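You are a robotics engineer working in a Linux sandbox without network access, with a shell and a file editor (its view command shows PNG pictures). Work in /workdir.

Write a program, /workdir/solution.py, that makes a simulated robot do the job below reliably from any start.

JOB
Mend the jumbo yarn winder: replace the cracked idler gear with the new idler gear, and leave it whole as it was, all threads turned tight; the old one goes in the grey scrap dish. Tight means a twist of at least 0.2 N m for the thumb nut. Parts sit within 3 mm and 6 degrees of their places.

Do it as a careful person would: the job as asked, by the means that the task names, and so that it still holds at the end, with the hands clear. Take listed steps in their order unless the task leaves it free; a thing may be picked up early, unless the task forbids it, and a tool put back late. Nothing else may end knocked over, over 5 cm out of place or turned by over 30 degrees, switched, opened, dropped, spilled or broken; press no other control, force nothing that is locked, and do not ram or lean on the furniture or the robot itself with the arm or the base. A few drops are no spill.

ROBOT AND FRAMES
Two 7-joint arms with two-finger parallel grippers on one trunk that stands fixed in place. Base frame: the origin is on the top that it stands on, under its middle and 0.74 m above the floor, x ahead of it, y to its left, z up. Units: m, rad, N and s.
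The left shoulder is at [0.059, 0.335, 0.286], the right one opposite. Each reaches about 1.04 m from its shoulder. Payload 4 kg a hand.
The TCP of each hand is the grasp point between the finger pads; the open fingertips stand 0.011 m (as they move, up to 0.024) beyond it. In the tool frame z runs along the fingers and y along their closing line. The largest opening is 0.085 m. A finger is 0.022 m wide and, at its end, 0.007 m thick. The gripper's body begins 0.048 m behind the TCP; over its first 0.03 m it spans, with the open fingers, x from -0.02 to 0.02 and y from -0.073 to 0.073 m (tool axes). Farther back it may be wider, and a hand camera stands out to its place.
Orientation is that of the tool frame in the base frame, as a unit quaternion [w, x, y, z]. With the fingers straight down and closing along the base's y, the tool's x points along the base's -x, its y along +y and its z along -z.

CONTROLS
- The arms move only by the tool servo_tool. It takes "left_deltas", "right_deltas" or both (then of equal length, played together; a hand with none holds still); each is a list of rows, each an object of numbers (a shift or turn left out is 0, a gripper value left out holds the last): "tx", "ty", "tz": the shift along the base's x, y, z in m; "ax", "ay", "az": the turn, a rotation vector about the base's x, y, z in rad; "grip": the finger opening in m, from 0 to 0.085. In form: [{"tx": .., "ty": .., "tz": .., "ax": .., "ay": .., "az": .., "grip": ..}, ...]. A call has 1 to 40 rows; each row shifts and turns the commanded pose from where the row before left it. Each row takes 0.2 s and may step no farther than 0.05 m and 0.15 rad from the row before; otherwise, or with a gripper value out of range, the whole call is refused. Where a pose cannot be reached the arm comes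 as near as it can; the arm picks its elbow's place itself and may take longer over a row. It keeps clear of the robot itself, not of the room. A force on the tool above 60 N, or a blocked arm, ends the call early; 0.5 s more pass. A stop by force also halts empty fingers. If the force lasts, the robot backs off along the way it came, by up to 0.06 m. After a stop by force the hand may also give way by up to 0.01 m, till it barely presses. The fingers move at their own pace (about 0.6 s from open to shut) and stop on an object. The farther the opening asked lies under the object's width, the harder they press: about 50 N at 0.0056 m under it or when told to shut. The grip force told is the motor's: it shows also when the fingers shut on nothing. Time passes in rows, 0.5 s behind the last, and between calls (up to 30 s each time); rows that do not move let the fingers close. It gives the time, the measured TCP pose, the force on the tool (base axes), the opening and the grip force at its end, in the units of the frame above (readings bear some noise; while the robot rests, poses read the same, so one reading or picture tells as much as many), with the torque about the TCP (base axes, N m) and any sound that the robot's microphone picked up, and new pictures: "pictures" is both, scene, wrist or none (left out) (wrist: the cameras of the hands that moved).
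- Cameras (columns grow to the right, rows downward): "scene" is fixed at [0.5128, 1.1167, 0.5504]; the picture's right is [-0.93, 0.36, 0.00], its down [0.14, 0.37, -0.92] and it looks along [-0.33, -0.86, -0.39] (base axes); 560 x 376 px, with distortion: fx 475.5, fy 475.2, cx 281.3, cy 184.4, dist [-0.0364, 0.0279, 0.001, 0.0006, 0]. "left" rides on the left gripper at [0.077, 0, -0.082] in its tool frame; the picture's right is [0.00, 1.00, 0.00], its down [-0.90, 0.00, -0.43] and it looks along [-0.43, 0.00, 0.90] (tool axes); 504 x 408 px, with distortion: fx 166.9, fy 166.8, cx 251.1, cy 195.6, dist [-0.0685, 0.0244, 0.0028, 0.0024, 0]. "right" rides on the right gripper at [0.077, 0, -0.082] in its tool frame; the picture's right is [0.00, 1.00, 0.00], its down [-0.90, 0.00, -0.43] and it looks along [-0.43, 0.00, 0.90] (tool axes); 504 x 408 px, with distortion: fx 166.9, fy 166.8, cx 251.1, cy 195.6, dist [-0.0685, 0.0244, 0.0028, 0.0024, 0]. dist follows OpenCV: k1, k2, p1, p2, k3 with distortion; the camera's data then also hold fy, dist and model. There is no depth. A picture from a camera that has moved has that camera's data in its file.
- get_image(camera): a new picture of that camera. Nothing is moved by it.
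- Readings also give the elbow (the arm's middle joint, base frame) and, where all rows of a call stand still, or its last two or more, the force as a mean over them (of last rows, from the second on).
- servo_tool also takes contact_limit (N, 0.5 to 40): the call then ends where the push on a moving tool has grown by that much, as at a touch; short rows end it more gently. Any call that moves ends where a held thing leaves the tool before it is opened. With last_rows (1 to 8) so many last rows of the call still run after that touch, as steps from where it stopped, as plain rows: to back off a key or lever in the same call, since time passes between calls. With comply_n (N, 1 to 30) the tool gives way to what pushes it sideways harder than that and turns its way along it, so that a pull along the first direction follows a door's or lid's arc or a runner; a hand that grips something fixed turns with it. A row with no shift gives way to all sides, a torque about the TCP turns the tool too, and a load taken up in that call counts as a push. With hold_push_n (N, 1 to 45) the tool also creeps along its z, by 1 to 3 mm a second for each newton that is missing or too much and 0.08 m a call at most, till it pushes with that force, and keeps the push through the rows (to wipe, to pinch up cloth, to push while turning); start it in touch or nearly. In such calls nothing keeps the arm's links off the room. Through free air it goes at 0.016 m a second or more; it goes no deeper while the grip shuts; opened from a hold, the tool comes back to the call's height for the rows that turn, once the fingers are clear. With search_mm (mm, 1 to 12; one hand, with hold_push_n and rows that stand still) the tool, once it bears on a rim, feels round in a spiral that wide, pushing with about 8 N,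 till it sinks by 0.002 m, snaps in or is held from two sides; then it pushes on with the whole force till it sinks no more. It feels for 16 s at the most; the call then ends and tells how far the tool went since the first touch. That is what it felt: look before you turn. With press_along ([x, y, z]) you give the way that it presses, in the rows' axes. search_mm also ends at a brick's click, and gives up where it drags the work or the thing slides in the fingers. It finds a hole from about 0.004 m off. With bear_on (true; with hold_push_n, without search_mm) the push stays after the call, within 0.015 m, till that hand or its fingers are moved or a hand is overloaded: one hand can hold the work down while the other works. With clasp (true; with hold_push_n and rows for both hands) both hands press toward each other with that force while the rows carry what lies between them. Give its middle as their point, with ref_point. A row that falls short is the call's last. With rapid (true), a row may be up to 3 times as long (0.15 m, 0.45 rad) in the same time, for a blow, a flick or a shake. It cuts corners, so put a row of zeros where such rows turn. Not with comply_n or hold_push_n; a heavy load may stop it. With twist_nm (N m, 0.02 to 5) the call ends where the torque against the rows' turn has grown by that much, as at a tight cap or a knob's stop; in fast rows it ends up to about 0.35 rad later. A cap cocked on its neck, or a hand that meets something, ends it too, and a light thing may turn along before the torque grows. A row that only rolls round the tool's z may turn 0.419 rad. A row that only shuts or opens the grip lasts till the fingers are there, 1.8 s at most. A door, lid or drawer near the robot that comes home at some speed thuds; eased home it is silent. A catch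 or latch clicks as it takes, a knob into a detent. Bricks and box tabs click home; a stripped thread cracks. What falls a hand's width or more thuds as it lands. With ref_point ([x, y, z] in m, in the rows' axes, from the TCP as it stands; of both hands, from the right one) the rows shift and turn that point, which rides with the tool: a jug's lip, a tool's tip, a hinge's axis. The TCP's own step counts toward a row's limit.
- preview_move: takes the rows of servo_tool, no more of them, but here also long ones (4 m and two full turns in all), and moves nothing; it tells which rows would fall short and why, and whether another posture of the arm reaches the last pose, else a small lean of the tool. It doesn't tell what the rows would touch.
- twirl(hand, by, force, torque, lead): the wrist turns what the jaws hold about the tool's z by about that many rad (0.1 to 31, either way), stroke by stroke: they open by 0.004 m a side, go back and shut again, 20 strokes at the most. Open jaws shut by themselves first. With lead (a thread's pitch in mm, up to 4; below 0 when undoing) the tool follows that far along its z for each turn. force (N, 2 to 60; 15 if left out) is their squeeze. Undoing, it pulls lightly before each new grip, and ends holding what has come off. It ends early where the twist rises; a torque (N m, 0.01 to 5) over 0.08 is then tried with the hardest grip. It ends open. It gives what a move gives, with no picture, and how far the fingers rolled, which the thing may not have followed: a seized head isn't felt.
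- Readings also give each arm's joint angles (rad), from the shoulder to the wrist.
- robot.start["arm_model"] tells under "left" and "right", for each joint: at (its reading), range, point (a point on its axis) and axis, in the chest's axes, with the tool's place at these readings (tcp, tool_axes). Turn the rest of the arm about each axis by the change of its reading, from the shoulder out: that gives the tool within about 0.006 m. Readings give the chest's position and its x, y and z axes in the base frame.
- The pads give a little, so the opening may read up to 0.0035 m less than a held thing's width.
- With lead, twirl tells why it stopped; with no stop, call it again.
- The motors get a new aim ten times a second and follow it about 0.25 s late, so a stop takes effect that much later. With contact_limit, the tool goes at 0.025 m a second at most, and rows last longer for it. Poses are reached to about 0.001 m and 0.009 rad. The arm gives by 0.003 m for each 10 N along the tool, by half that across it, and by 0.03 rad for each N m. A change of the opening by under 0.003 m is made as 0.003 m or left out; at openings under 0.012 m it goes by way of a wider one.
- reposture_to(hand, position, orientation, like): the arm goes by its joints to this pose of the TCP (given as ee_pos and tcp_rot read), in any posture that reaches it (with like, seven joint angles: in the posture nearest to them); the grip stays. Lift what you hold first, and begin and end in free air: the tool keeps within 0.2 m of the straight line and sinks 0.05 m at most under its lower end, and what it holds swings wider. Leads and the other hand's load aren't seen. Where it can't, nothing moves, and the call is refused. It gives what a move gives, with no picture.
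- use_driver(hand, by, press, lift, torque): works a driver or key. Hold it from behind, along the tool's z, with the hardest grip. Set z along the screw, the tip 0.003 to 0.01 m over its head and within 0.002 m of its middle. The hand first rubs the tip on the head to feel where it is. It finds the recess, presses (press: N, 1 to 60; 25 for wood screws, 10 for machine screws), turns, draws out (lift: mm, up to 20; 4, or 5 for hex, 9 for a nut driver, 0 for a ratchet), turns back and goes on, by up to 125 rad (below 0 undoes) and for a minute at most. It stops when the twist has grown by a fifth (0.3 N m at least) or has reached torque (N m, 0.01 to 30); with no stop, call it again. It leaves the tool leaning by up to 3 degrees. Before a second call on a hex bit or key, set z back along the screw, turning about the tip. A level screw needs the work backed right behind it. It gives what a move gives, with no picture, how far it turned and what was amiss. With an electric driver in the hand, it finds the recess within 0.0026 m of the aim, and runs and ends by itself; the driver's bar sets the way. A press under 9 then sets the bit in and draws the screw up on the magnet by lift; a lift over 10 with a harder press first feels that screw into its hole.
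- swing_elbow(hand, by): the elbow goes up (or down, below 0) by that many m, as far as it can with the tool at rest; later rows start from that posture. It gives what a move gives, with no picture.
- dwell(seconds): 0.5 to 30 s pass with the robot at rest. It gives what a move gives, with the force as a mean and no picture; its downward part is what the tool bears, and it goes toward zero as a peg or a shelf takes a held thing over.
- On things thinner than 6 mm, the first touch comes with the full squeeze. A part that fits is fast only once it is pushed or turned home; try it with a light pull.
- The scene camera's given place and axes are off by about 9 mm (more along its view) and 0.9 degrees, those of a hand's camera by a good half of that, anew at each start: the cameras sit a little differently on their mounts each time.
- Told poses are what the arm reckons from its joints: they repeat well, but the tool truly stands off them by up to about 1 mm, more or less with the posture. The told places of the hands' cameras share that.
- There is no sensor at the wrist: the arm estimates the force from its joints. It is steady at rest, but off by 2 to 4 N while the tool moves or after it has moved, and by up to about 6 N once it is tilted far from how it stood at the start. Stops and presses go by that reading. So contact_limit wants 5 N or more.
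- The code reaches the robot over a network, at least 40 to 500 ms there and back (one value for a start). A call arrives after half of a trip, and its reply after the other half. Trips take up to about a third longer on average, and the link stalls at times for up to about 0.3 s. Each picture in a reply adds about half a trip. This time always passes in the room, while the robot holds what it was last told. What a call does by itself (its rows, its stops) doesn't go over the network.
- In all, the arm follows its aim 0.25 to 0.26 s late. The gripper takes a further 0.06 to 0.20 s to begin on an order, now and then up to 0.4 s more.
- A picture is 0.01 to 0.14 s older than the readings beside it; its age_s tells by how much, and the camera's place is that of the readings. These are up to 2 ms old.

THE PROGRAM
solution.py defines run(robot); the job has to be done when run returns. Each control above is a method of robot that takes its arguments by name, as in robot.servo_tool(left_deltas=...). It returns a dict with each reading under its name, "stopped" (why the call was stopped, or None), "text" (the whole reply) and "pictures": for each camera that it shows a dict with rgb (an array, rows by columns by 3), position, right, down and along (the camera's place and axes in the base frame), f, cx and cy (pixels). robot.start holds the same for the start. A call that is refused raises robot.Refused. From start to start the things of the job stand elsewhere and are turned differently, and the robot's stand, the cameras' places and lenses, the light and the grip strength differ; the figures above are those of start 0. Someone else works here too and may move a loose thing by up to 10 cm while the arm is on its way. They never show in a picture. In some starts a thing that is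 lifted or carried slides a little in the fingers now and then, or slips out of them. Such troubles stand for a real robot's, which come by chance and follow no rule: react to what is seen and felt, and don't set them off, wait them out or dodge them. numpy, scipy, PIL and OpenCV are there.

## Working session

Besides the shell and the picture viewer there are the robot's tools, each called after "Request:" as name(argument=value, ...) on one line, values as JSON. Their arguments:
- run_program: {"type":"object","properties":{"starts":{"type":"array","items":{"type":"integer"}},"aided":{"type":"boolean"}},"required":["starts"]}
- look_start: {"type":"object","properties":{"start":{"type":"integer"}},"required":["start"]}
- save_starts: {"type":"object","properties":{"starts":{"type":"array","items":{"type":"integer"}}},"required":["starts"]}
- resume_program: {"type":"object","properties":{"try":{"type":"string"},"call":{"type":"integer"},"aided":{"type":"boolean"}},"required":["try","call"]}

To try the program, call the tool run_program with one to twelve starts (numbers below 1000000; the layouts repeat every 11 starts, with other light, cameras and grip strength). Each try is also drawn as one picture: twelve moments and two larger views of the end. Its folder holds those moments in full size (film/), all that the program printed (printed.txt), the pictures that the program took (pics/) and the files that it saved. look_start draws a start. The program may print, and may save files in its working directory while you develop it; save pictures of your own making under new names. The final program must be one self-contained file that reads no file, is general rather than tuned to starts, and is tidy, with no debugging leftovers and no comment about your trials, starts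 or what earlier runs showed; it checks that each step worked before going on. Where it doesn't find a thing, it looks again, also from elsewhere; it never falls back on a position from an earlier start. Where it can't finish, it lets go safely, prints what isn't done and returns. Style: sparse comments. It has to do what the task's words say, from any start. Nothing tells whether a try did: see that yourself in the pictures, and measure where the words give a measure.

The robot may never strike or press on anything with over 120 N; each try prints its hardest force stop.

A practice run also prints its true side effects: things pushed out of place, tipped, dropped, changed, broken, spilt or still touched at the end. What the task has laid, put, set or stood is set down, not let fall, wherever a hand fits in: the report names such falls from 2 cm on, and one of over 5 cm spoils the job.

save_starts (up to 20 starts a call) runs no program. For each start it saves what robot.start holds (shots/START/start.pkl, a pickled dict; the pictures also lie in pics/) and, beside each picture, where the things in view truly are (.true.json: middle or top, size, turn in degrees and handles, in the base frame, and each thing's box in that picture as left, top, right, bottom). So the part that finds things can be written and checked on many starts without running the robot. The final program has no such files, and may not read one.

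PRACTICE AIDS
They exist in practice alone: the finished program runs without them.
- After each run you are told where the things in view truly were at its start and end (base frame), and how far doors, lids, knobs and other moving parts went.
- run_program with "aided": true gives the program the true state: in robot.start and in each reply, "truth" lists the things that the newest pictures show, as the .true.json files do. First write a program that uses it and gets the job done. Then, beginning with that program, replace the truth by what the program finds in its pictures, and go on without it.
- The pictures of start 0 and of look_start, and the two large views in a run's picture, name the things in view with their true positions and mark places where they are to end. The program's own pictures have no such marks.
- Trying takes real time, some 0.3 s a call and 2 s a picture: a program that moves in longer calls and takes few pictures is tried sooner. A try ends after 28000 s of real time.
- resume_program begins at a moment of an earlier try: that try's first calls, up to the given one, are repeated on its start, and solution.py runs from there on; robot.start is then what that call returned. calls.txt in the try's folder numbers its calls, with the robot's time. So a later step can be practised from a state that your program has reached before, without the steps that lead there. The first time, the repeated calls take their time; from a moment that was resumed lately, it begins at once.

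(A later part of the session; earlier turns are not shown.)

View /tmp/sc.png

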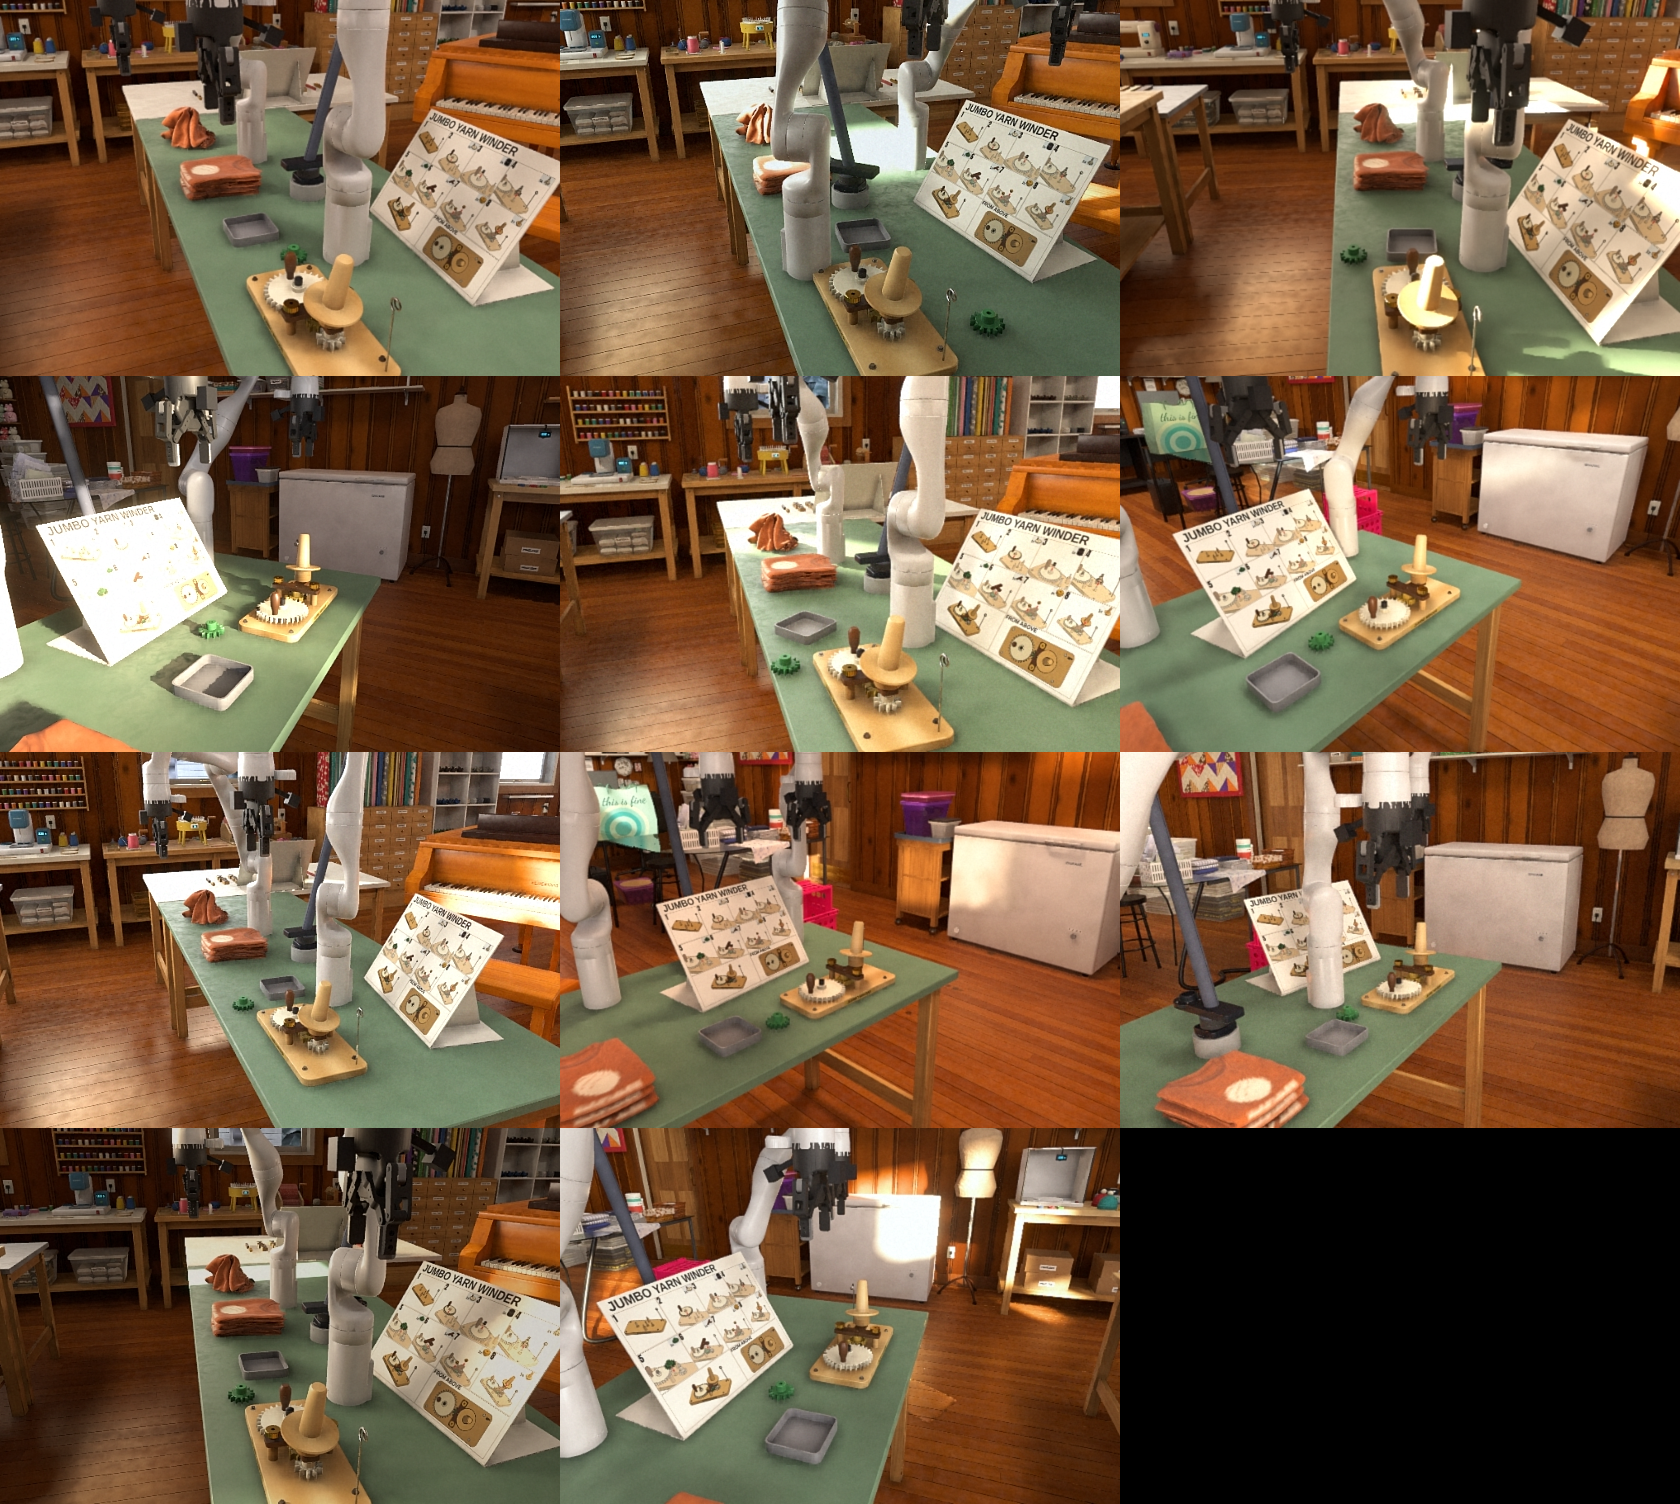

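View /tmp/s0.png

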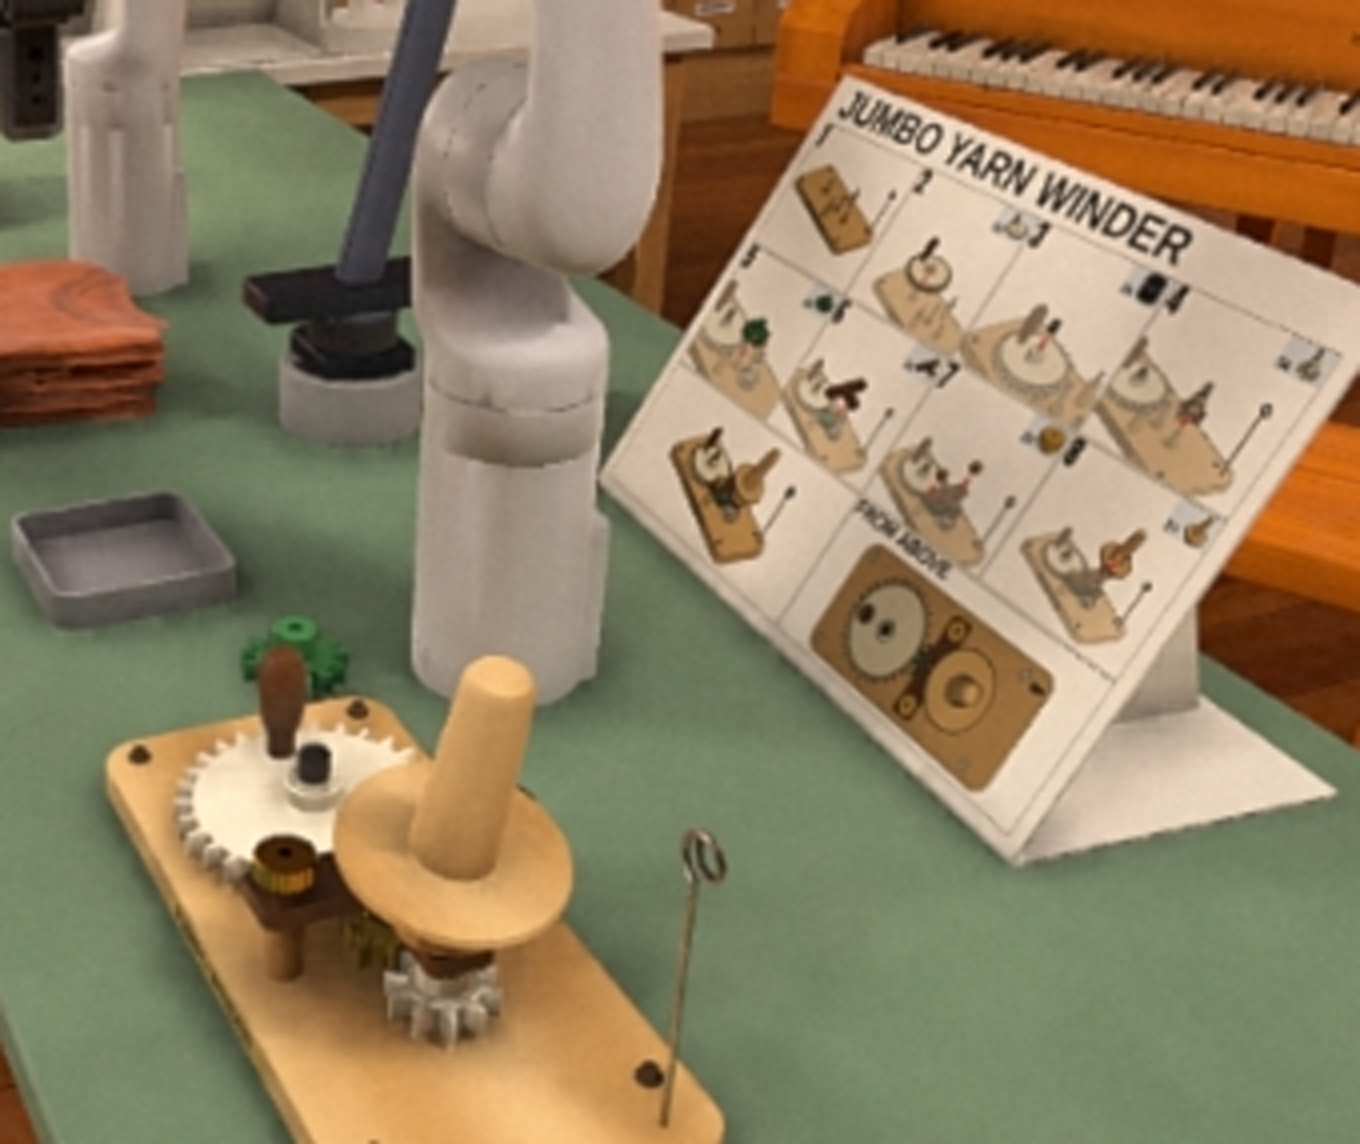

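```bash
mkdir -p /workdir/dev; cd /workdir; cat > dev/base.py <<'EOF'
import numpy as np, cv2, pickle, os, time
from scipy.spatial.transform import Rotation as Rot

def q2R(q): return Rot.from_quat([q[1],q[2],q[3],q[0]]).as_matrix()
def R2q(R):
    q=Rot.from_matrix(R).as_quat(); return [float(q[3]),float(q[0]),float(q[1]),float(q[2])]
def Rz(a): return Rot.from_rotvec([0,0,a]).as_matrix()
def Ry(a): return Rot.from_rotvec([0,a,0]).as_matrix()
def Rx(a): return Rot.from_rotvec([a,0,0]).as_matrix()
DOWN=np.diag([-1.,1,-1])
CAM=np.array([0.077,0,-0.082])

class Arm:
    def __init__(s,robot,hand):
        s.r=robot; s.h=hand; s.last=robot.start; s.n=0; s.log=[]
    @property
    def p(s): return np.array(s.last[s.h+'_ee_pos'],float)
    @property
    def R(s): return q2R(s.last[s.h+'_tcp_rot'])
    @property
    def F(s): return np.array(s.last[s.h+'_ft_force'],float)
    @property
    def T(s): return np.array(s.last[s.h+'_wrist_torque'],float)
    @property
    def w(s): return s.last[s.h+'_gripper_width']
    @property
    def q(s): return np.array(s.last[s.h+'_joint angles'])
    def rows(s,rows,**k):
        s.last=s.r.servo_tool(**{s.h+'_deltas':rows},**k); return s.last
    def say(s,tag=''):
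        print(tag,'t=%.1f'%s.last['time'],'p',s.p.round(4),'rv',Rot.from_matrix(s.R@DOWN).as_rotvec().round(3),'F',s.F,'T',s.T,'w',s.w,'gf',s.last[s.h+'_grip_force'],'q',s.q.round(2),'stop',s.last['stopped'])
    def go(s,p,R=None,grip=None,step=0.04,astep=0.14,still=0,**k):
        p=np.array(p,float)
        R=s.R if R is None else R
        d=p-s.p; rv=Rot.from_matrix(R@s.R.T).as_rotvec()
        n=int(max(1,np.ceil(np.linalg.norm(d)/step),np.ceil(np.linalg.norm(rv)/astep)))
        row=dict(tx=d[0]/n,ty=d[1]/n,tz=d[2]/n,ax=rv[0]/n,ay=rv[1]/n,az=rv[2]/n)
        row={a:float(b) for a,b in row.items()}
        if grip is not None: row['grip']=grip
        rows=[row]*n+[{}]*still
        for i in range(0,len(rows),40):
            s.rows(rows[i:i+40],**k)
            if s.last['stopped']: break
        return s.last
    def grip(s,g): return s.rows([{'grip':g}])
    def snap(s,tag,cam=None):
        r=s.r.get_image(camera=cam or s.h)
        pic=r['pictures'][cam or s.h]
        pickle.dump(dict(pic=pic,p=s.p,R=s.R,w=s.w,truth=r.get('truth')),open('snap_%s.pkl'%tag,'wb'))
        cv2.imwrite('snap_%s.png'%tag,pic['rgb'][:,:,::-1])
        return r
    def look(s,target,dist,az,tilt,**k):
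        # tool yaw az; tool tilted so the camera looks tilt rad off straight down
        R=Rz(az)@Ry(-(tilt-0.443))@DOWN
        along=R@np.array([-0.428,0,0.9036])
        c=np.array(target)-dist*along
        return s.go(c-R@CAM,R,**k)
EOF
cat dev/base.py > solution.py; cat >> solution.py <<'EOF'

def run(robot):
    print(os.getcwd(), os.path.exists('/workdir/dev/base.py'))
    a=Arm(robot,'left')
    print(robot.start.keys())
    c=np.array([0.22,0.537,0.05])
    a.go([0.28,0.5,0.30]); a.say()
    print(a.last['text'])
    a.snap('a')
    a.go([0.26,0.5,0.21]); a.say(); r=a.snap('b'); print(r['text']); print(r.keys())
    for i,az in enumerate([-0.8,-1.57,-2.3,-3.1]):
        a.go([0.22,0.5,0.25],Rz(az)@DOWN); a.say()
        a.snap('c%d'%i)
    print(a.last.get('truth'))
EOF
```

```text
(no output)
```

Request:
run_program(starts=[0], aided=true)

```text
start 0: the program ran to its end; ended at 10 s after 12 calls; force stops 0; side effects: none; picture: runs/002_start0/film.png
truly, at the start (base frame, m): crank wheel middle [0.22, 0.45, 0.054], turned 90.0 degrees; spindle gear middle [0.22, 0.583, 0.05], turned 108.0 degrees; idler gear middle [0.165, 0.298, 0.014], turned -140.0 degrees; gear bridge middle [0.22, 0.561, 0.055], turned 90.0 degrees; winding head middle [0.22, 0.584, 0.125], turned 108.0 degrees; axle cap middle [0.22, 0.45, 0.051], turned 90.0 degrees; thumb nut middle [0.27, 0.537, 0.068], turned 90.0 degrees; thumb nut middle [0.17, 0.537, 0.068], turned 90.0 degrees; cracked idler gear middle [0.218, 0.537, 0.035], turned 90.0 degrees; grey scrap dish top [0.22, 0.16, 0.003], turned 90.0 degrees
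truly, at the end (base frame, m): crank wheel middle [0.22, 0.45, 0.054], turned 90.0 degrees; spindle gear middle [0.22, 0.583, 0.05], turned 108.0 degrees; idler gear middle [0.165, 0.298, 0.014], turned -140.0 degrees; gear bridge middle [0.22, 0.561, 0.055], turned 90.0 degrees; winding head middle [0.22, 0.584, 0.125], turned 108.0 degrees; axle cap middle [0.22, 0.45, 0.051], turned 90.0 degrees; thumb nut middle [0.27, 0.537, 0.068], turned 90.0 degrees; thumb nut middle [0.17, 0.537, 0.068], turned 90.0 degrees; cracked idler gear middle [0.218, 0.537, 0.035], turned 90.0 degrees; grey scrap dish top [0.22, 0.16, 0.003], turned 90.0 degrees; grey scrap dish middle [0.22, 0.16, 0.011], turned 90.0 degrees
 0.2858]
chest axes: [[1.0, 0.0, 0.0], [0.0, 1.0, 0.0], [0.0, 0.0, 1.0]]
 t=2.5 p [0.2604 0.4997 0.2102] rv [-0.002  0.002  0.002] F [0.1 0.  0.1] T [-0.03  0.08  0.03] w 0.0851 gf 0.1 q [-0.38  0.02  0.34  2.19 -0.01  0.94 -2.42] stop None
taken
dict_keys(['stopped', 'text', 'taken', 'truth', 'pictures'])
 t=4.5 p [0.2201 0.5004 0.2498] rv [ 0.002 -0.004 -0.804] F [ 0.8  1.  -3.7] T [-0.19  0.06  0.04] w 0.0851 gf 0.2 q [-0.38 -0.13  0.4   2.17  0.05  1.09 -1.59] stop None
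 t=6.4 p [0.2206 0.5002 0.2495] rv [-0.002  0.    -1.569] F [-0.5  1.3 -1. ] T [-0.31 -0.04 -0.12] w 0.0851 gf 0.1 q [-0.29 -0.13  0.47  2.17  0.07  1.09 -0.85] stop None
 t=8.3 p [0.2197 0.4997 0.2503] rv [-0.    -0.003 -2.303] F [ 1.   0.9 -2.7] T [-0.23  0.13 -0.13] w 0.0851 gf 0.0 q [-0.2  -0.15  0.54  2.17  0.08  1.1  -0.14] stop None
 t=10.2 p [0.2199 0.5006 0.2499] rv [ 0.006  0.009 -3.1  ] F [ 0.7 -1.5 -1.5] T [ 0.14  0.11 -0.06] w 0.0851 gf 0.1 q [-0.09 -0.16  0.63  2.18  0.11  1.09  0.62] stop None
[{'name': 'crank wheel', 'centre': [0.22, 0.45, 0.054], 'size': [0.127, 0.126, 0.066], 'yaw': 90.0, 'tilt': 0, 'foot_top_z': [0.021, 0.087]}, {'name': 'spindle gear', 'centre': [0.22, 0.583, 0.05], 'size': [0.047, 0.045, 0.058], 'yaw': 108.0, 'tilt': 0, 'foot_top_z': [0.021, 0.079]}, {'name': 'idler gear', 'centre': [0.165, 0.298, 0.014], 'size': [0.058, 0.059, 0.028], 'yaw': -140.0, 'tilt': 0, 'foot_top_z': [0.0, 0.028]}, {'name': 'gear bridge', 'centre': [0.22, 0.561, 0.055], 'size': [0.079, 0.128, 0.01], 'yaw': 90.0, 'tilt': 0, 'foot_top_z': [0.05, 0.06]}, {'name': 'winding head', 'centre': [0.22, 0.584, 0.125], 'size': [0.092, 0.094, 0.123], 'yaw': 108.0, 'tilt': 0, 'foot_top_z': [0.063, 0.186]}, {'name': 'axle cap', 'centre': [0.22, 0.45, 0.051], 'size': [0.016, 0.016, 0.015], 'yaw': 90.0, 'tilt': 0, 'foot_top_z': [0.044, 0.059]}, {'name': 'thumb nut', 'centre': [0.27, 0.537, 0.068], 'size': [0.027, 0.027, 0.016], 'yaw': 90.0, 'tilt': 0, 'foot_top_z': [0.06, 0.076]}, {'name': 'thumb nut', 'centre': [0.17, 0.537, 0.068], 'size': [0.027, 0.027, 0.016], 'yaw': 90.0, 'tilt': 0, 'foot_top_z': [0.06, 0.076]}, {'name': 'cracked idler gear', 'centre': [0.218, 0.537, 0.035], 'size': [0.058, 0.053, 0.028], 'yaw': 90.0, 'tilt': 0, 'foot_top_z': [0.021, 0.049]}, {'name': 'grey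 scrap dish', 'top': [0.22, 0.16, 0.003], 'size': [0.1, 0.1], 'yaw': 90.0}, {'name': 'grey scrap dish', 'centre': [0.22, 0.16, 0.011], 'size': [0.11, 0.11, 0.022], 'yaw': 90.0, 'tilt': 0, 'foot_top_z': [0.0, 0.022]}]
```

```bash
cd /workdir; ls -R runs/002_start0; cat runs/002_start0/printed.txt | head -40; cat runs/002_start0/calls.txt; cat > dev/mont.py <<'EOF'
import sys,cv2,numpy as np
out=sys.argv[1]; cols=int(sys.argv[2]); sc=float(sys.argv[3]); fs=sys.argv[4:]
crop=None
if fs[0].startswith('crop='):
    crop=[int(v) for v in fs[0][5:].split(',')]; fs=fs[1:]
ims=[]
for f in fs:
    im=cv2.imread(f)
    if crop: im=im[crop[1]:crop[3],crop[0]:crop[2]]
    im=cv2.resize(im,None,fx=sc,fy=sc,interpolation=cv2.INTER_CUBIC if sc>=1 else cv2.INTER_AREA)
    cv2.putText(im,'/'.join(f.split('/')[-2:]),(3,14),0,0.45,(0,255,255),1)
    ims.append(im)
h=max(i.shape[0] for i in ims); w=max(i.shape[1] for i in ims)
ims=[cv2.copyMakeBorder(i,0,h-i.shape[0],0,w-i.shape[1],0) for i in ims]
while len(ims)%cols: ims.append(ims[0]*0)
cv2.imwrite(out,np.vstack([np.hstack(ims[i:i+cols]) for i in range(0,len(ims),cols)]))
EOF
python3 dev/mont.py /tmp/m.png 2 2 crop=50,0,450,260 runs/002_start0/snap_*.png
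```

```text
runs/002_start0:
calls.txt
film
film.png
pics
printed.txt
snap_a.pkl
snap_a.png
snap_b.pkl
snap_b.png
snap_c0.pkl
snap_c0.png
snap_c1.pkl
snap_c1.png
snap_c2.pkl
snap_c2.png
snap_c3.pkl
snap_c3.png
solution.py

runs/002_start0/film:
00_0s.png
01_0s.png
02_0s.png
03_6s.png
04_6s.png
05_6s.png
06_6s.png
07_6s.png
08_6s.png
09_10s.png
10_10s.png
11_10s.png

runs/002_start0/pics:
000_left.json
000_left.png
000_right.json
000_right.png
000_scene.json
000_scene.png
002_left.json
002_left.png
004_left.json
004_left.png
006_left.json
006_left.png
009_left.json
009_left.png
011_left.json
011_left.png
013_left.json
013_left.png
/workdir/runs/002_start0 True
dict_keys(['stopped', 'text', 'time', 'left_ee_pos', 'left_tcp_rot', 'left_ft_force', 'left_wrist_torque', 'left_gripper_width', 'left_grip_force', 'left_joint angles', 'left_elbow', 'right_ee_pos', 'right_tcp_rot', 'right_ft_force', 'right_wrist_torque', 'right_gripper_width', 'right_grip_force', 'right_joint angles', 'right_elbow', 'chest position', 'chest axes', 'truth', 'pictures', 'arm_model'])
 t=1.2 p [0.2796 0.5001 0.2996] rv [-0.002 -0.002  0.   ] F [ 1.   2.  -1.3] T [-0.34  0.17  0.04] w 0.0851 gf 0.1 q [-0.34 -0.06  0.31  1.94  0.02  1.26 -2.5 ] stop None
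time: 1.2
left_ee_pos: [0.2796, 0.5001, 0.2996]
left_tcp_rot: [0.001, 0.0, 1.0, -0.001]
left_ft_force: [1.0, 2.0, -1.3]
left_wrist_torque: [-0.34, 0.17, 0.04]
left_gripper_width: 0.0851
left_grip_force: 0.1
left_joint angles: [-0.34, -0.061, 0.307, 1.943, 0.017, 1.258, -2.501]
left_elbow: [0.036, 0.3268, 0.706]
right_ee_pos: [0.4576, 0.0435, 0.3871]
right_tcp_rot: [0.0, -0.001, 1.0, 0.0]
right_ft_force: [-0.1, -0.1, 0.0]
right_wrist_torque: [0.01, 0.0, -0.01]
right_gripper_width: 0.0851
right_grip_force: 0.0
right_joint angles: [0.761, 0.6, 0.023, 0.768, -0.014, 1.775, 2.398]
right_elbow: [0.2359, -0.17, 0.633]
left joints allow a turn about the tool's z of: [5.585, -0.524]
chest position: [-0.0001, 0.0001, 0.2858]
chest axes: [[1.0, 0.0, 0.0], [0.0, 1.0, 0.0], [0.0, 0.0, 1.0]]
 t=2.5 p [0.2604 0.4997 0.2102] rv [-0.002  0.002  0.002] F [0.1 0.  0.1] T [-0.03  0.08  0.03] w 0.0851 gf 0.1 q [-0.38  0.02  0.34  2.19 -0.01  0.94 -2.42] stop None
taken
dict_keys(['stopped', 'text', 'taken', 'truth', 'pictures'])
 t=4.5 p [0.2201 0.5004 0.2498] rv [ 0.002 -0.004 -0.804] F [ 0.8  1.  -3.7] T [-0.19  0.06  0.04] w 0.0851 gf 0.2 q [-0.38 -0.13  0.4   2.17  0.05  1.09 -1.59] stop None
 t=6.4 p [0.2206 0.5002 0.2495] rv [-0.002  0.    -1.569] F [-0.5  1.3 -1. ] T [-0.31 -0.04 -0.12] w 0.0851 gf 0.1 q [-0.29 -0.13  0.47  2.17  0.07  1.09 -0.85] stop None
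 t=8.3 p [0.2197 0.4997 0.2503] rv [-0.    -0.003 -2.303] F [ 1.   0.9 -2.7] T [-0.23  0.13 -0.13] w 0.0851 gf 0.0 q [-0.2  -0.15  0.54  2.17  0.08  1.1  -0.14] stop None
 t=10.2 p [0.2199 0.5006 0.2499] rv [ 0.006  0.009 -3.1  ] F [ 0.7 -1.5 -1.5] T [ 0.14  0.11 -0.06] w 0.0851 gf 0.1 q [-0.09 -0.16  0.63  2.18  0.11  1.09  0.62] stop None
[{'name': 'crank wheel', 'centre': [0.22, 0.45, 0.054], 'size': [0.127, 0.126, 0.066], 'yaw': 90.0, 'tilt': 0, 'foot_top_z': [0.021, 0.087]}, {'name': 'spindle gear', 'centre': [0.22, 0.583, 0.05], 'size': [0.047, 0.045, 0.058], 'yaw': 108.0, 'tilt': 0, 'foot_top_z': [0.021, 0.079]}, {'name': 'idler gear', 'centre': [0.165, 0.298, 0.014], 'size': [0.058, 0.059, 0.028], 'yaw': -140.0, 'tilt': 0, 'foot_top_z': [0.0, 0.028]}, {'name': 'gear bridge', 'centre': [0.22, 0.561, 0.055], 'size': [0.079, 0.128, 0.01], 'yaw': 90.0, 'tilt': 0, 'foot_top_z': [0.05, 0.06]}, {'name': 'winding head', 'centre': [0.22, 0.584, 0.125], 'size': [0.092, 0.094, 0.123], 'yaw': 108.0, 'tilt': 0, 'foot_top_z': [0.063, 0.186]}, {'name': 'axle cap', 'centre': [0.22, 0.45, 0.051], 'size': [0.016, 0.016, 0.015], 'yaw': 90.0, 'tilt': 0, 'foot_top_z': [0.044, 0.059]}, {'name': 'thumb nut', 'centre': [0.27, 0.537, 0.068], 'size': [0.027, 0.027, 0.016], 'yaw': 90.0, 'tilt': 0, 'foot_top_z': [0.06, 0.076]}, {'name': 'thumb nut', 'centre': [0.17, 0.537, 0.068], 'size': [0.027, 0.027, 0.016], 'yaw': 90.0, 'tilt': 0, 'foot_top_z': [0.06, 0.076]}, {'name': 'cracked idler gear', 'centre': [0.218, 0.537, 0.035], 'size': [0.058, 0.053, 0.028], 'yaw': 90.0, 'tilt': 0, 'foot_top_z': [0.021, 0.049]}, {'name': 'grey scrap dish', 'top': [0.22, 0.16, 0.003], 'size': [0.1, 0.1], 'yaw': 90.0}, {'name': 'grey scrap dish', 'centre': [0.22, 0.16, 0.011], 'size': [0.11, 0.11, 0.022], 'yaw':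 90.0, 'tilt': 0, 'foot_top_z': [0.0, 0.022]}]
1 1.2 s servo_tool
2 1.2 s get_image
3 2.5 s servo_tool
4 2.6 s get_image
5 4.5 s servo_tool
6 4.6 s get_image
7 6.4 s servo_tool
8 6.5 s get_image
9 8.3 s servo_tool
10 8.4 s get_image
11 10.2 s servo_tool
12 10.3 s get_image
```

View /tmp/m.png

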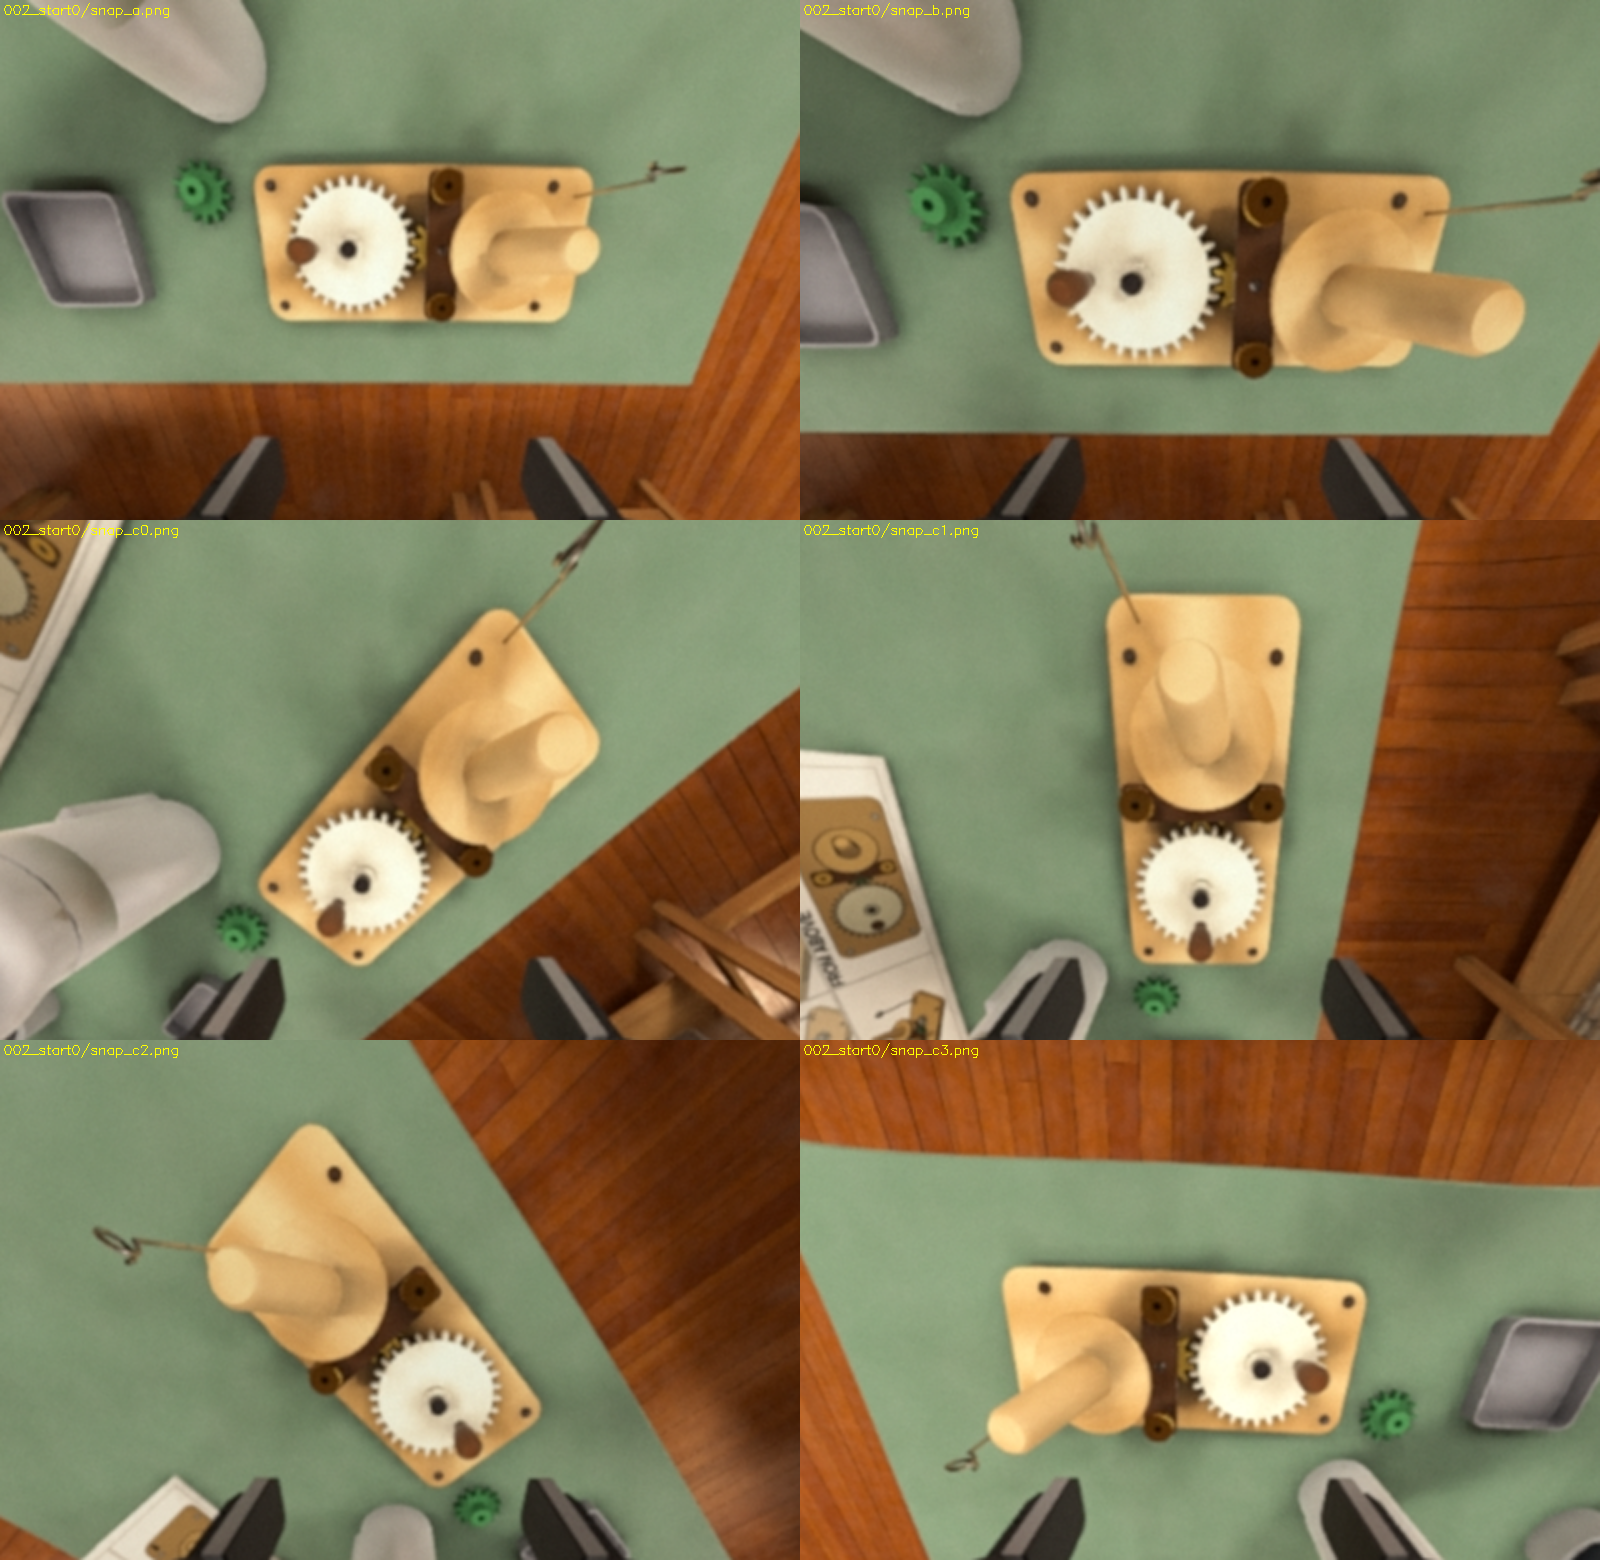

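```bash
cd /workdir; cat dev/base.py > solution.py; cat >> solution.py <<'EOF'

def run(robot):
    a=Arm(robot,'right'); l=Arm(robot,'left')
    print(a.q, l.q)
    yaw=np.radians(12)
    c=np.array([0.199,-0.017,0])
    n=Rz(yaw)@np.array([1,0,0.]); u=Rz(yaw)@np.array([0,1,0.])
    l.go([0.45,0.45,0.38])
    a.last=l.last
    s=-1 if a.q[6]>0 else 1
    a.go([0.42,-0.05,0.36],Rz(-1.6)@DOWN); a.say()
    a.go([0.42,-0.05,0.36],Rz(-3.14+yaw)@DOWN); a.say()
    k=0
    for z,xo in [(0.19,-0.045),(0.11,0.01)]:
        for y in (-0.13,0,0.13):
            tgt=c+n*xo+u*y+[0,0,z]
            a.look(tgt,0.135,-3.14+yaw,0.75,contact_limit=None) if False else a.look(tgt,0.135,-3.14+yaw,0.75)
            a.say(); a.snap('l%d'%k); k+=1
EOF
```

```text
(no output)
```

Request:
run_program(starts=[5], aided=true)

```text
start 5: the program ran to its end; ended at 22 s after 15 calls; force stops 0; side effects: none; picture: runs/003_start5/film.png
truly, at the start (base frame, m): crank wheel middle [0.47, 0.1, 0.054], turned 90.0 degrees; spindle gear middle [0.47, 0.233, 0.05], turned 108.0 degrees; idler gear middle [0.422, -0.06, 0.014], turned 81.0 degrees; gear bridge middle [0.47, 0.211, 0.055], turned 90.0 degrees; winding head middle [0.47, 0.234, 0.125], turned 108.0 degrees; axle cap middle [0.47, 0.1, 0.051], turned 90.0 degrees; thumb nut middle [0.52, 0.187, 0.068], turned 90.0 degrees; thumb nut middle [0.42, 0.187, 0.068], turned 90.0 degrees; cracked idler gear middle [0.468, 0.187, 0.035], turned 90.0 degrees; grey scrap dish top [0.47, -0.19, 0.003], turned 90.0 degrees; winder leaflet middle [0.199, -0.017, 0.133], turned 102.0 degrees; grey scrap dish middle [0.47, -0.19, 0.011], turned 90.0 degrees
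truly, at the end (base frame, m): crank wheel middle [0.47, 0.1, 0.054], turned 90.0 degrees; idler gear middle [0.422, -0.06, 0.014], turned 81.0 degrees; gear bridge middle [0.47, 0.211, 0.055], turned 90.0 degrees; winding head middle [0.47, 0.234, 0.125], turned 108.0 degrees; axle cap middle [0.47, 0.1, 0.051], turned 90.0 degrees; thumb nut middle [0.52, 0.187, 0.068], turned 90.0 degrees; thumb nut middle [0.42, 0.187, 0.068], turned 90.0 degrees; cracked idler gear middle [0.468, 0.187, 0.035], turned 90.0 degrees; grey scrap dish top [0.47, -0.19, 0.003], turned 90.0 degrees; winder leaflet middle [0.151, -0.024, 0.133], turned 97.0 degrees; grey scrap dish middle [0.47, -0.19, 0.011], turned 90.0 degrees
[ 0.548  0.147 -0.103  1.333  0.016  1.663  2.492] [-0.688  0.454 -1.269  1.372  0.433  1.621  2.616]
 t=4.8 p [ 0.4207 -0.0498  0.3598] rv [-0.    -0.    -1.599] F [-1.2  0.  -0.4] T [ 0.   -0.09 -0.1 ] w 0.0852 gf 0.1 q [ 0.71  0.35  0.08  1.26 -0.03  1.53  0.91] stop None
 t=7.6 p [ 0.419  -0.0493  0.3604] rv [-0.     0.003 -2.931] F [-0.8  0.  -0.7] T [ 0.   -0.16 -0.21] w 0.0852 gf 0.2 q [ 0.88  0.35  0.33  1.28 -0.11  1.54 -0.35] stop None
 t=10.1 p [ 0.1761 -0.1556  0.2344] rv [-0.448 -0.047 -2.9  ] F [-1.2  0.6  1.5] T [-0.12 -0.33  0.09] w 0.0852 gf 0.0 q [ 0.95  0.05  0.21  2.12 -0.17  1.25 -0.45] stop None
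 t=12.0 p [ 0.1489 -0.0268  0.2334] rv [-0.451 -0.053 -2.9  ] F [ 0.3 -0.2  2.5] T [ 0.11 -0.23 -0.16] w 0.0852 gf 0.3 q [ 1.18  0.25  0.15  1.88 -0.27  1.25 -0.7 ] stop None
 t=13.9 p [0.1212 0.0995 0.2337] rv [-0.45  -0.056 -2.89 ] F [-0.5 -0.6  2.2] T [ 0.34 -0.15 -0.21] w 0.0852 gf 0.3 q [ 1.3   0.47  0.08  1.54 -0.3   1.32 -0.9 ] stop None
 t=16.6 p [ 0.2297 -0.1443  0.1539] rv [-0.448 -0.035 -2.899] F [-0.8  0.9  0.8] T [-0.16 -0.14 -0.09] w 0.0852 gf 0.1 q [ 0.84  0.3   0.23  2.13 -0.23  1.   -0.25] stop None
 t=19.3 p [ 0.2032 -0.0163  0.1541] rv [-0.443 -0.047 -2.901] F [-1.   0.   0.6] T [-0.02 -0.27 -0.27] w 0.0852 gf 0.1 q [ 1.08  0.44  0.17  1.9  -0.3   1.06 -0.53] stop None
 t=21.3 p [0.1751 0.1114 0.1542] rv [-0.443 -0.05  -2.901] F [-1.1 -1.3  0.5] T [ 0.02 -0.19 -0.17] w 0.0852 gf 0.1 q [ 1.24  0.62  0.15  1.55 -0.35  1.19 -0.74] stop None
```

```bash
cd /workdir; python3 dev/mont.py /tmp/m.png 2 1.9 crop=40,0,464,260 runs/003_start5/snap_*.png
```

```text
(no output)
```

View /tmp/m.png

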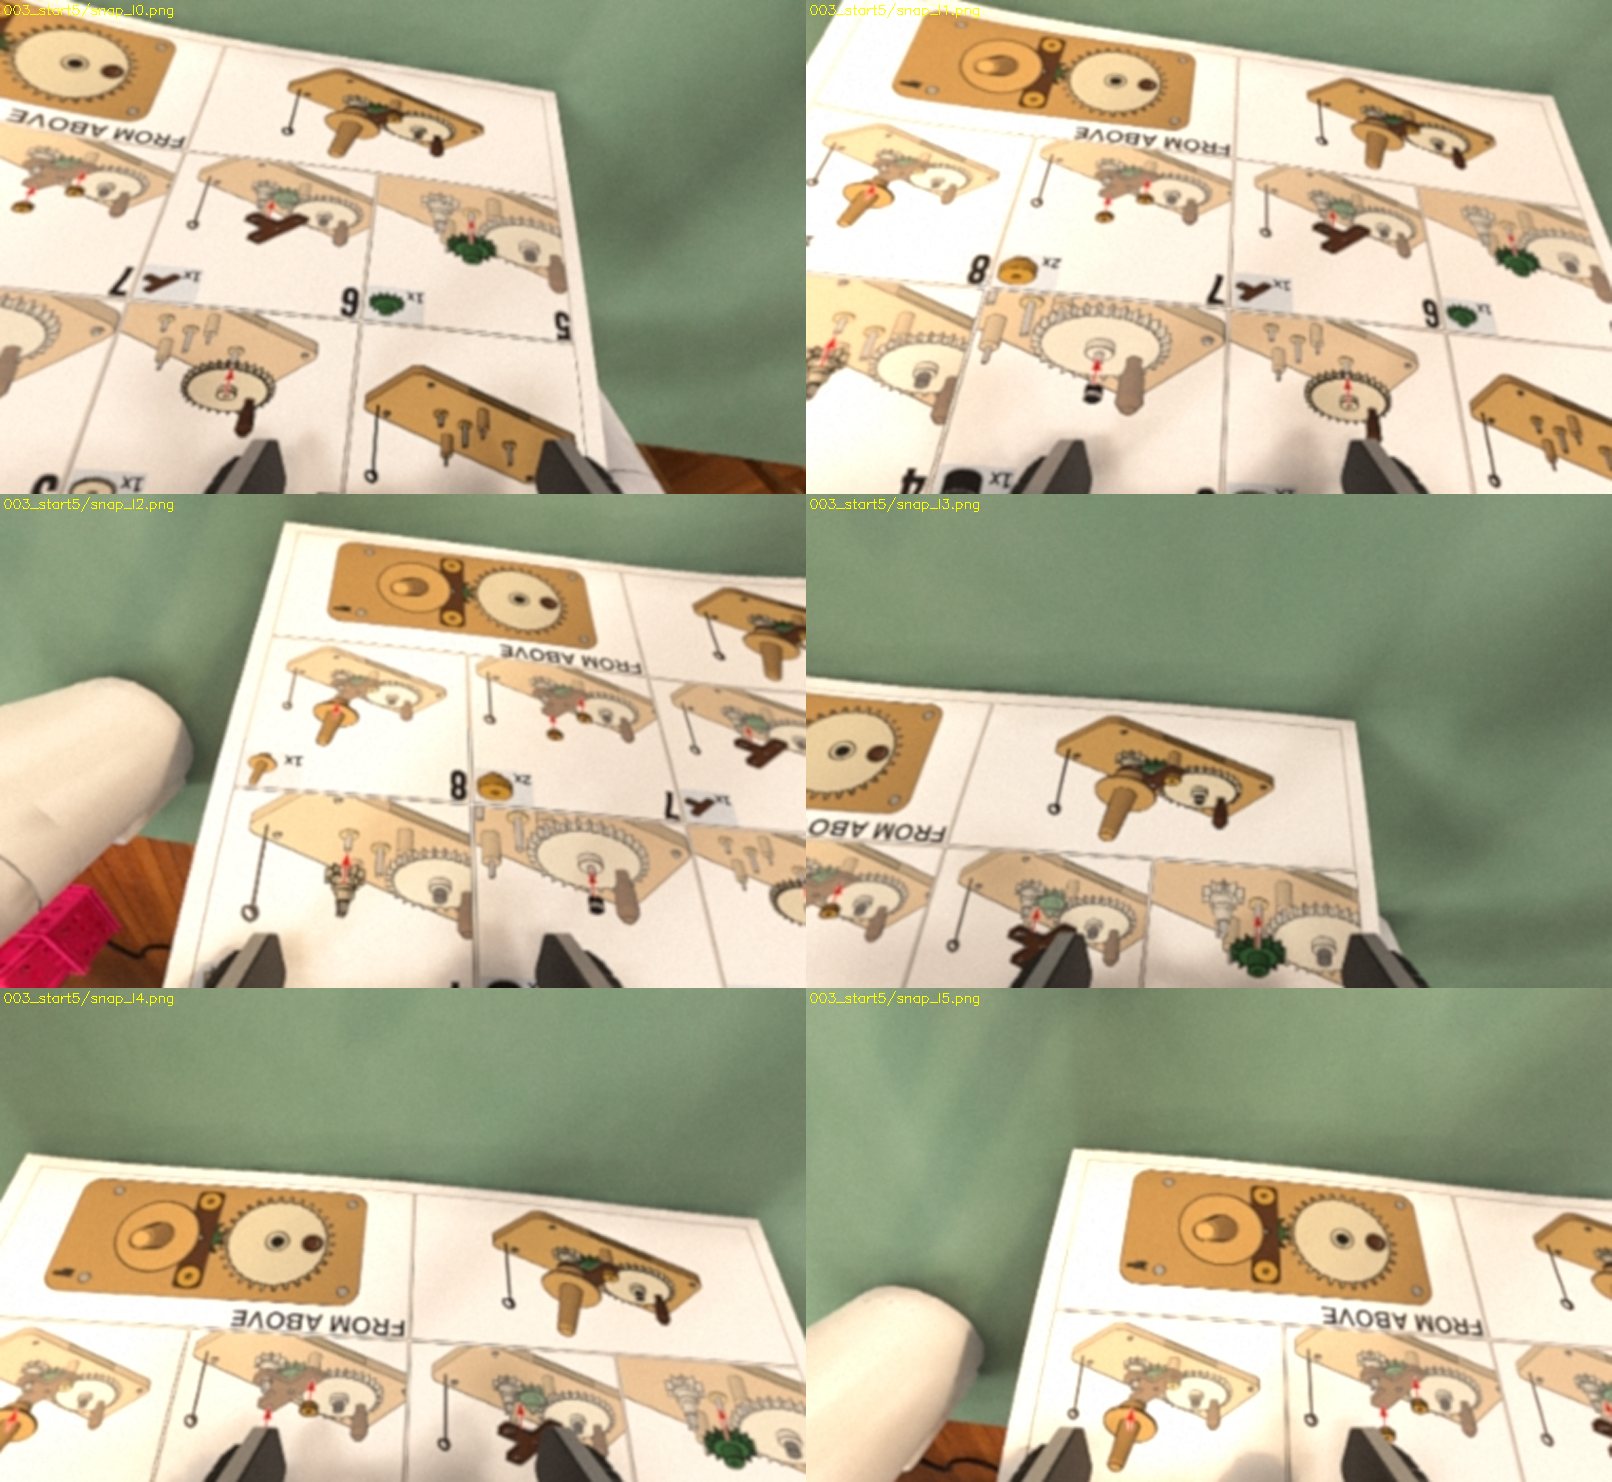

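```bash
cd /workdir; python3 -c "
import cv2,numpy as np
def g(k,x0,y0,x1,y1):
    im=cv2.imread(f'runs/003_start5/snap_l{k}.png')[y0:y1,x0:x1][::-1,::-1]
    im=cv2.resize(im,(800,int(800*(y1-y0)/(x1-x0))),interpolation=cv2.INTER_LANCZOS4)
    im=cv2.addWeighted(im,2,cv2.GaussianBlur(im,(0,0),6),-1,0)
    return im
a=[g(2,150,70,330,230),g(0,90,80,270,240),g(3,150,100,330,260),g(4,50,90,230,250)]
cv2.imwrite('/tmp/m.png',np.vstack([np.hstack(a[:2]),np.hstack(a[2:])]))
"
```

```text
(no output)
```

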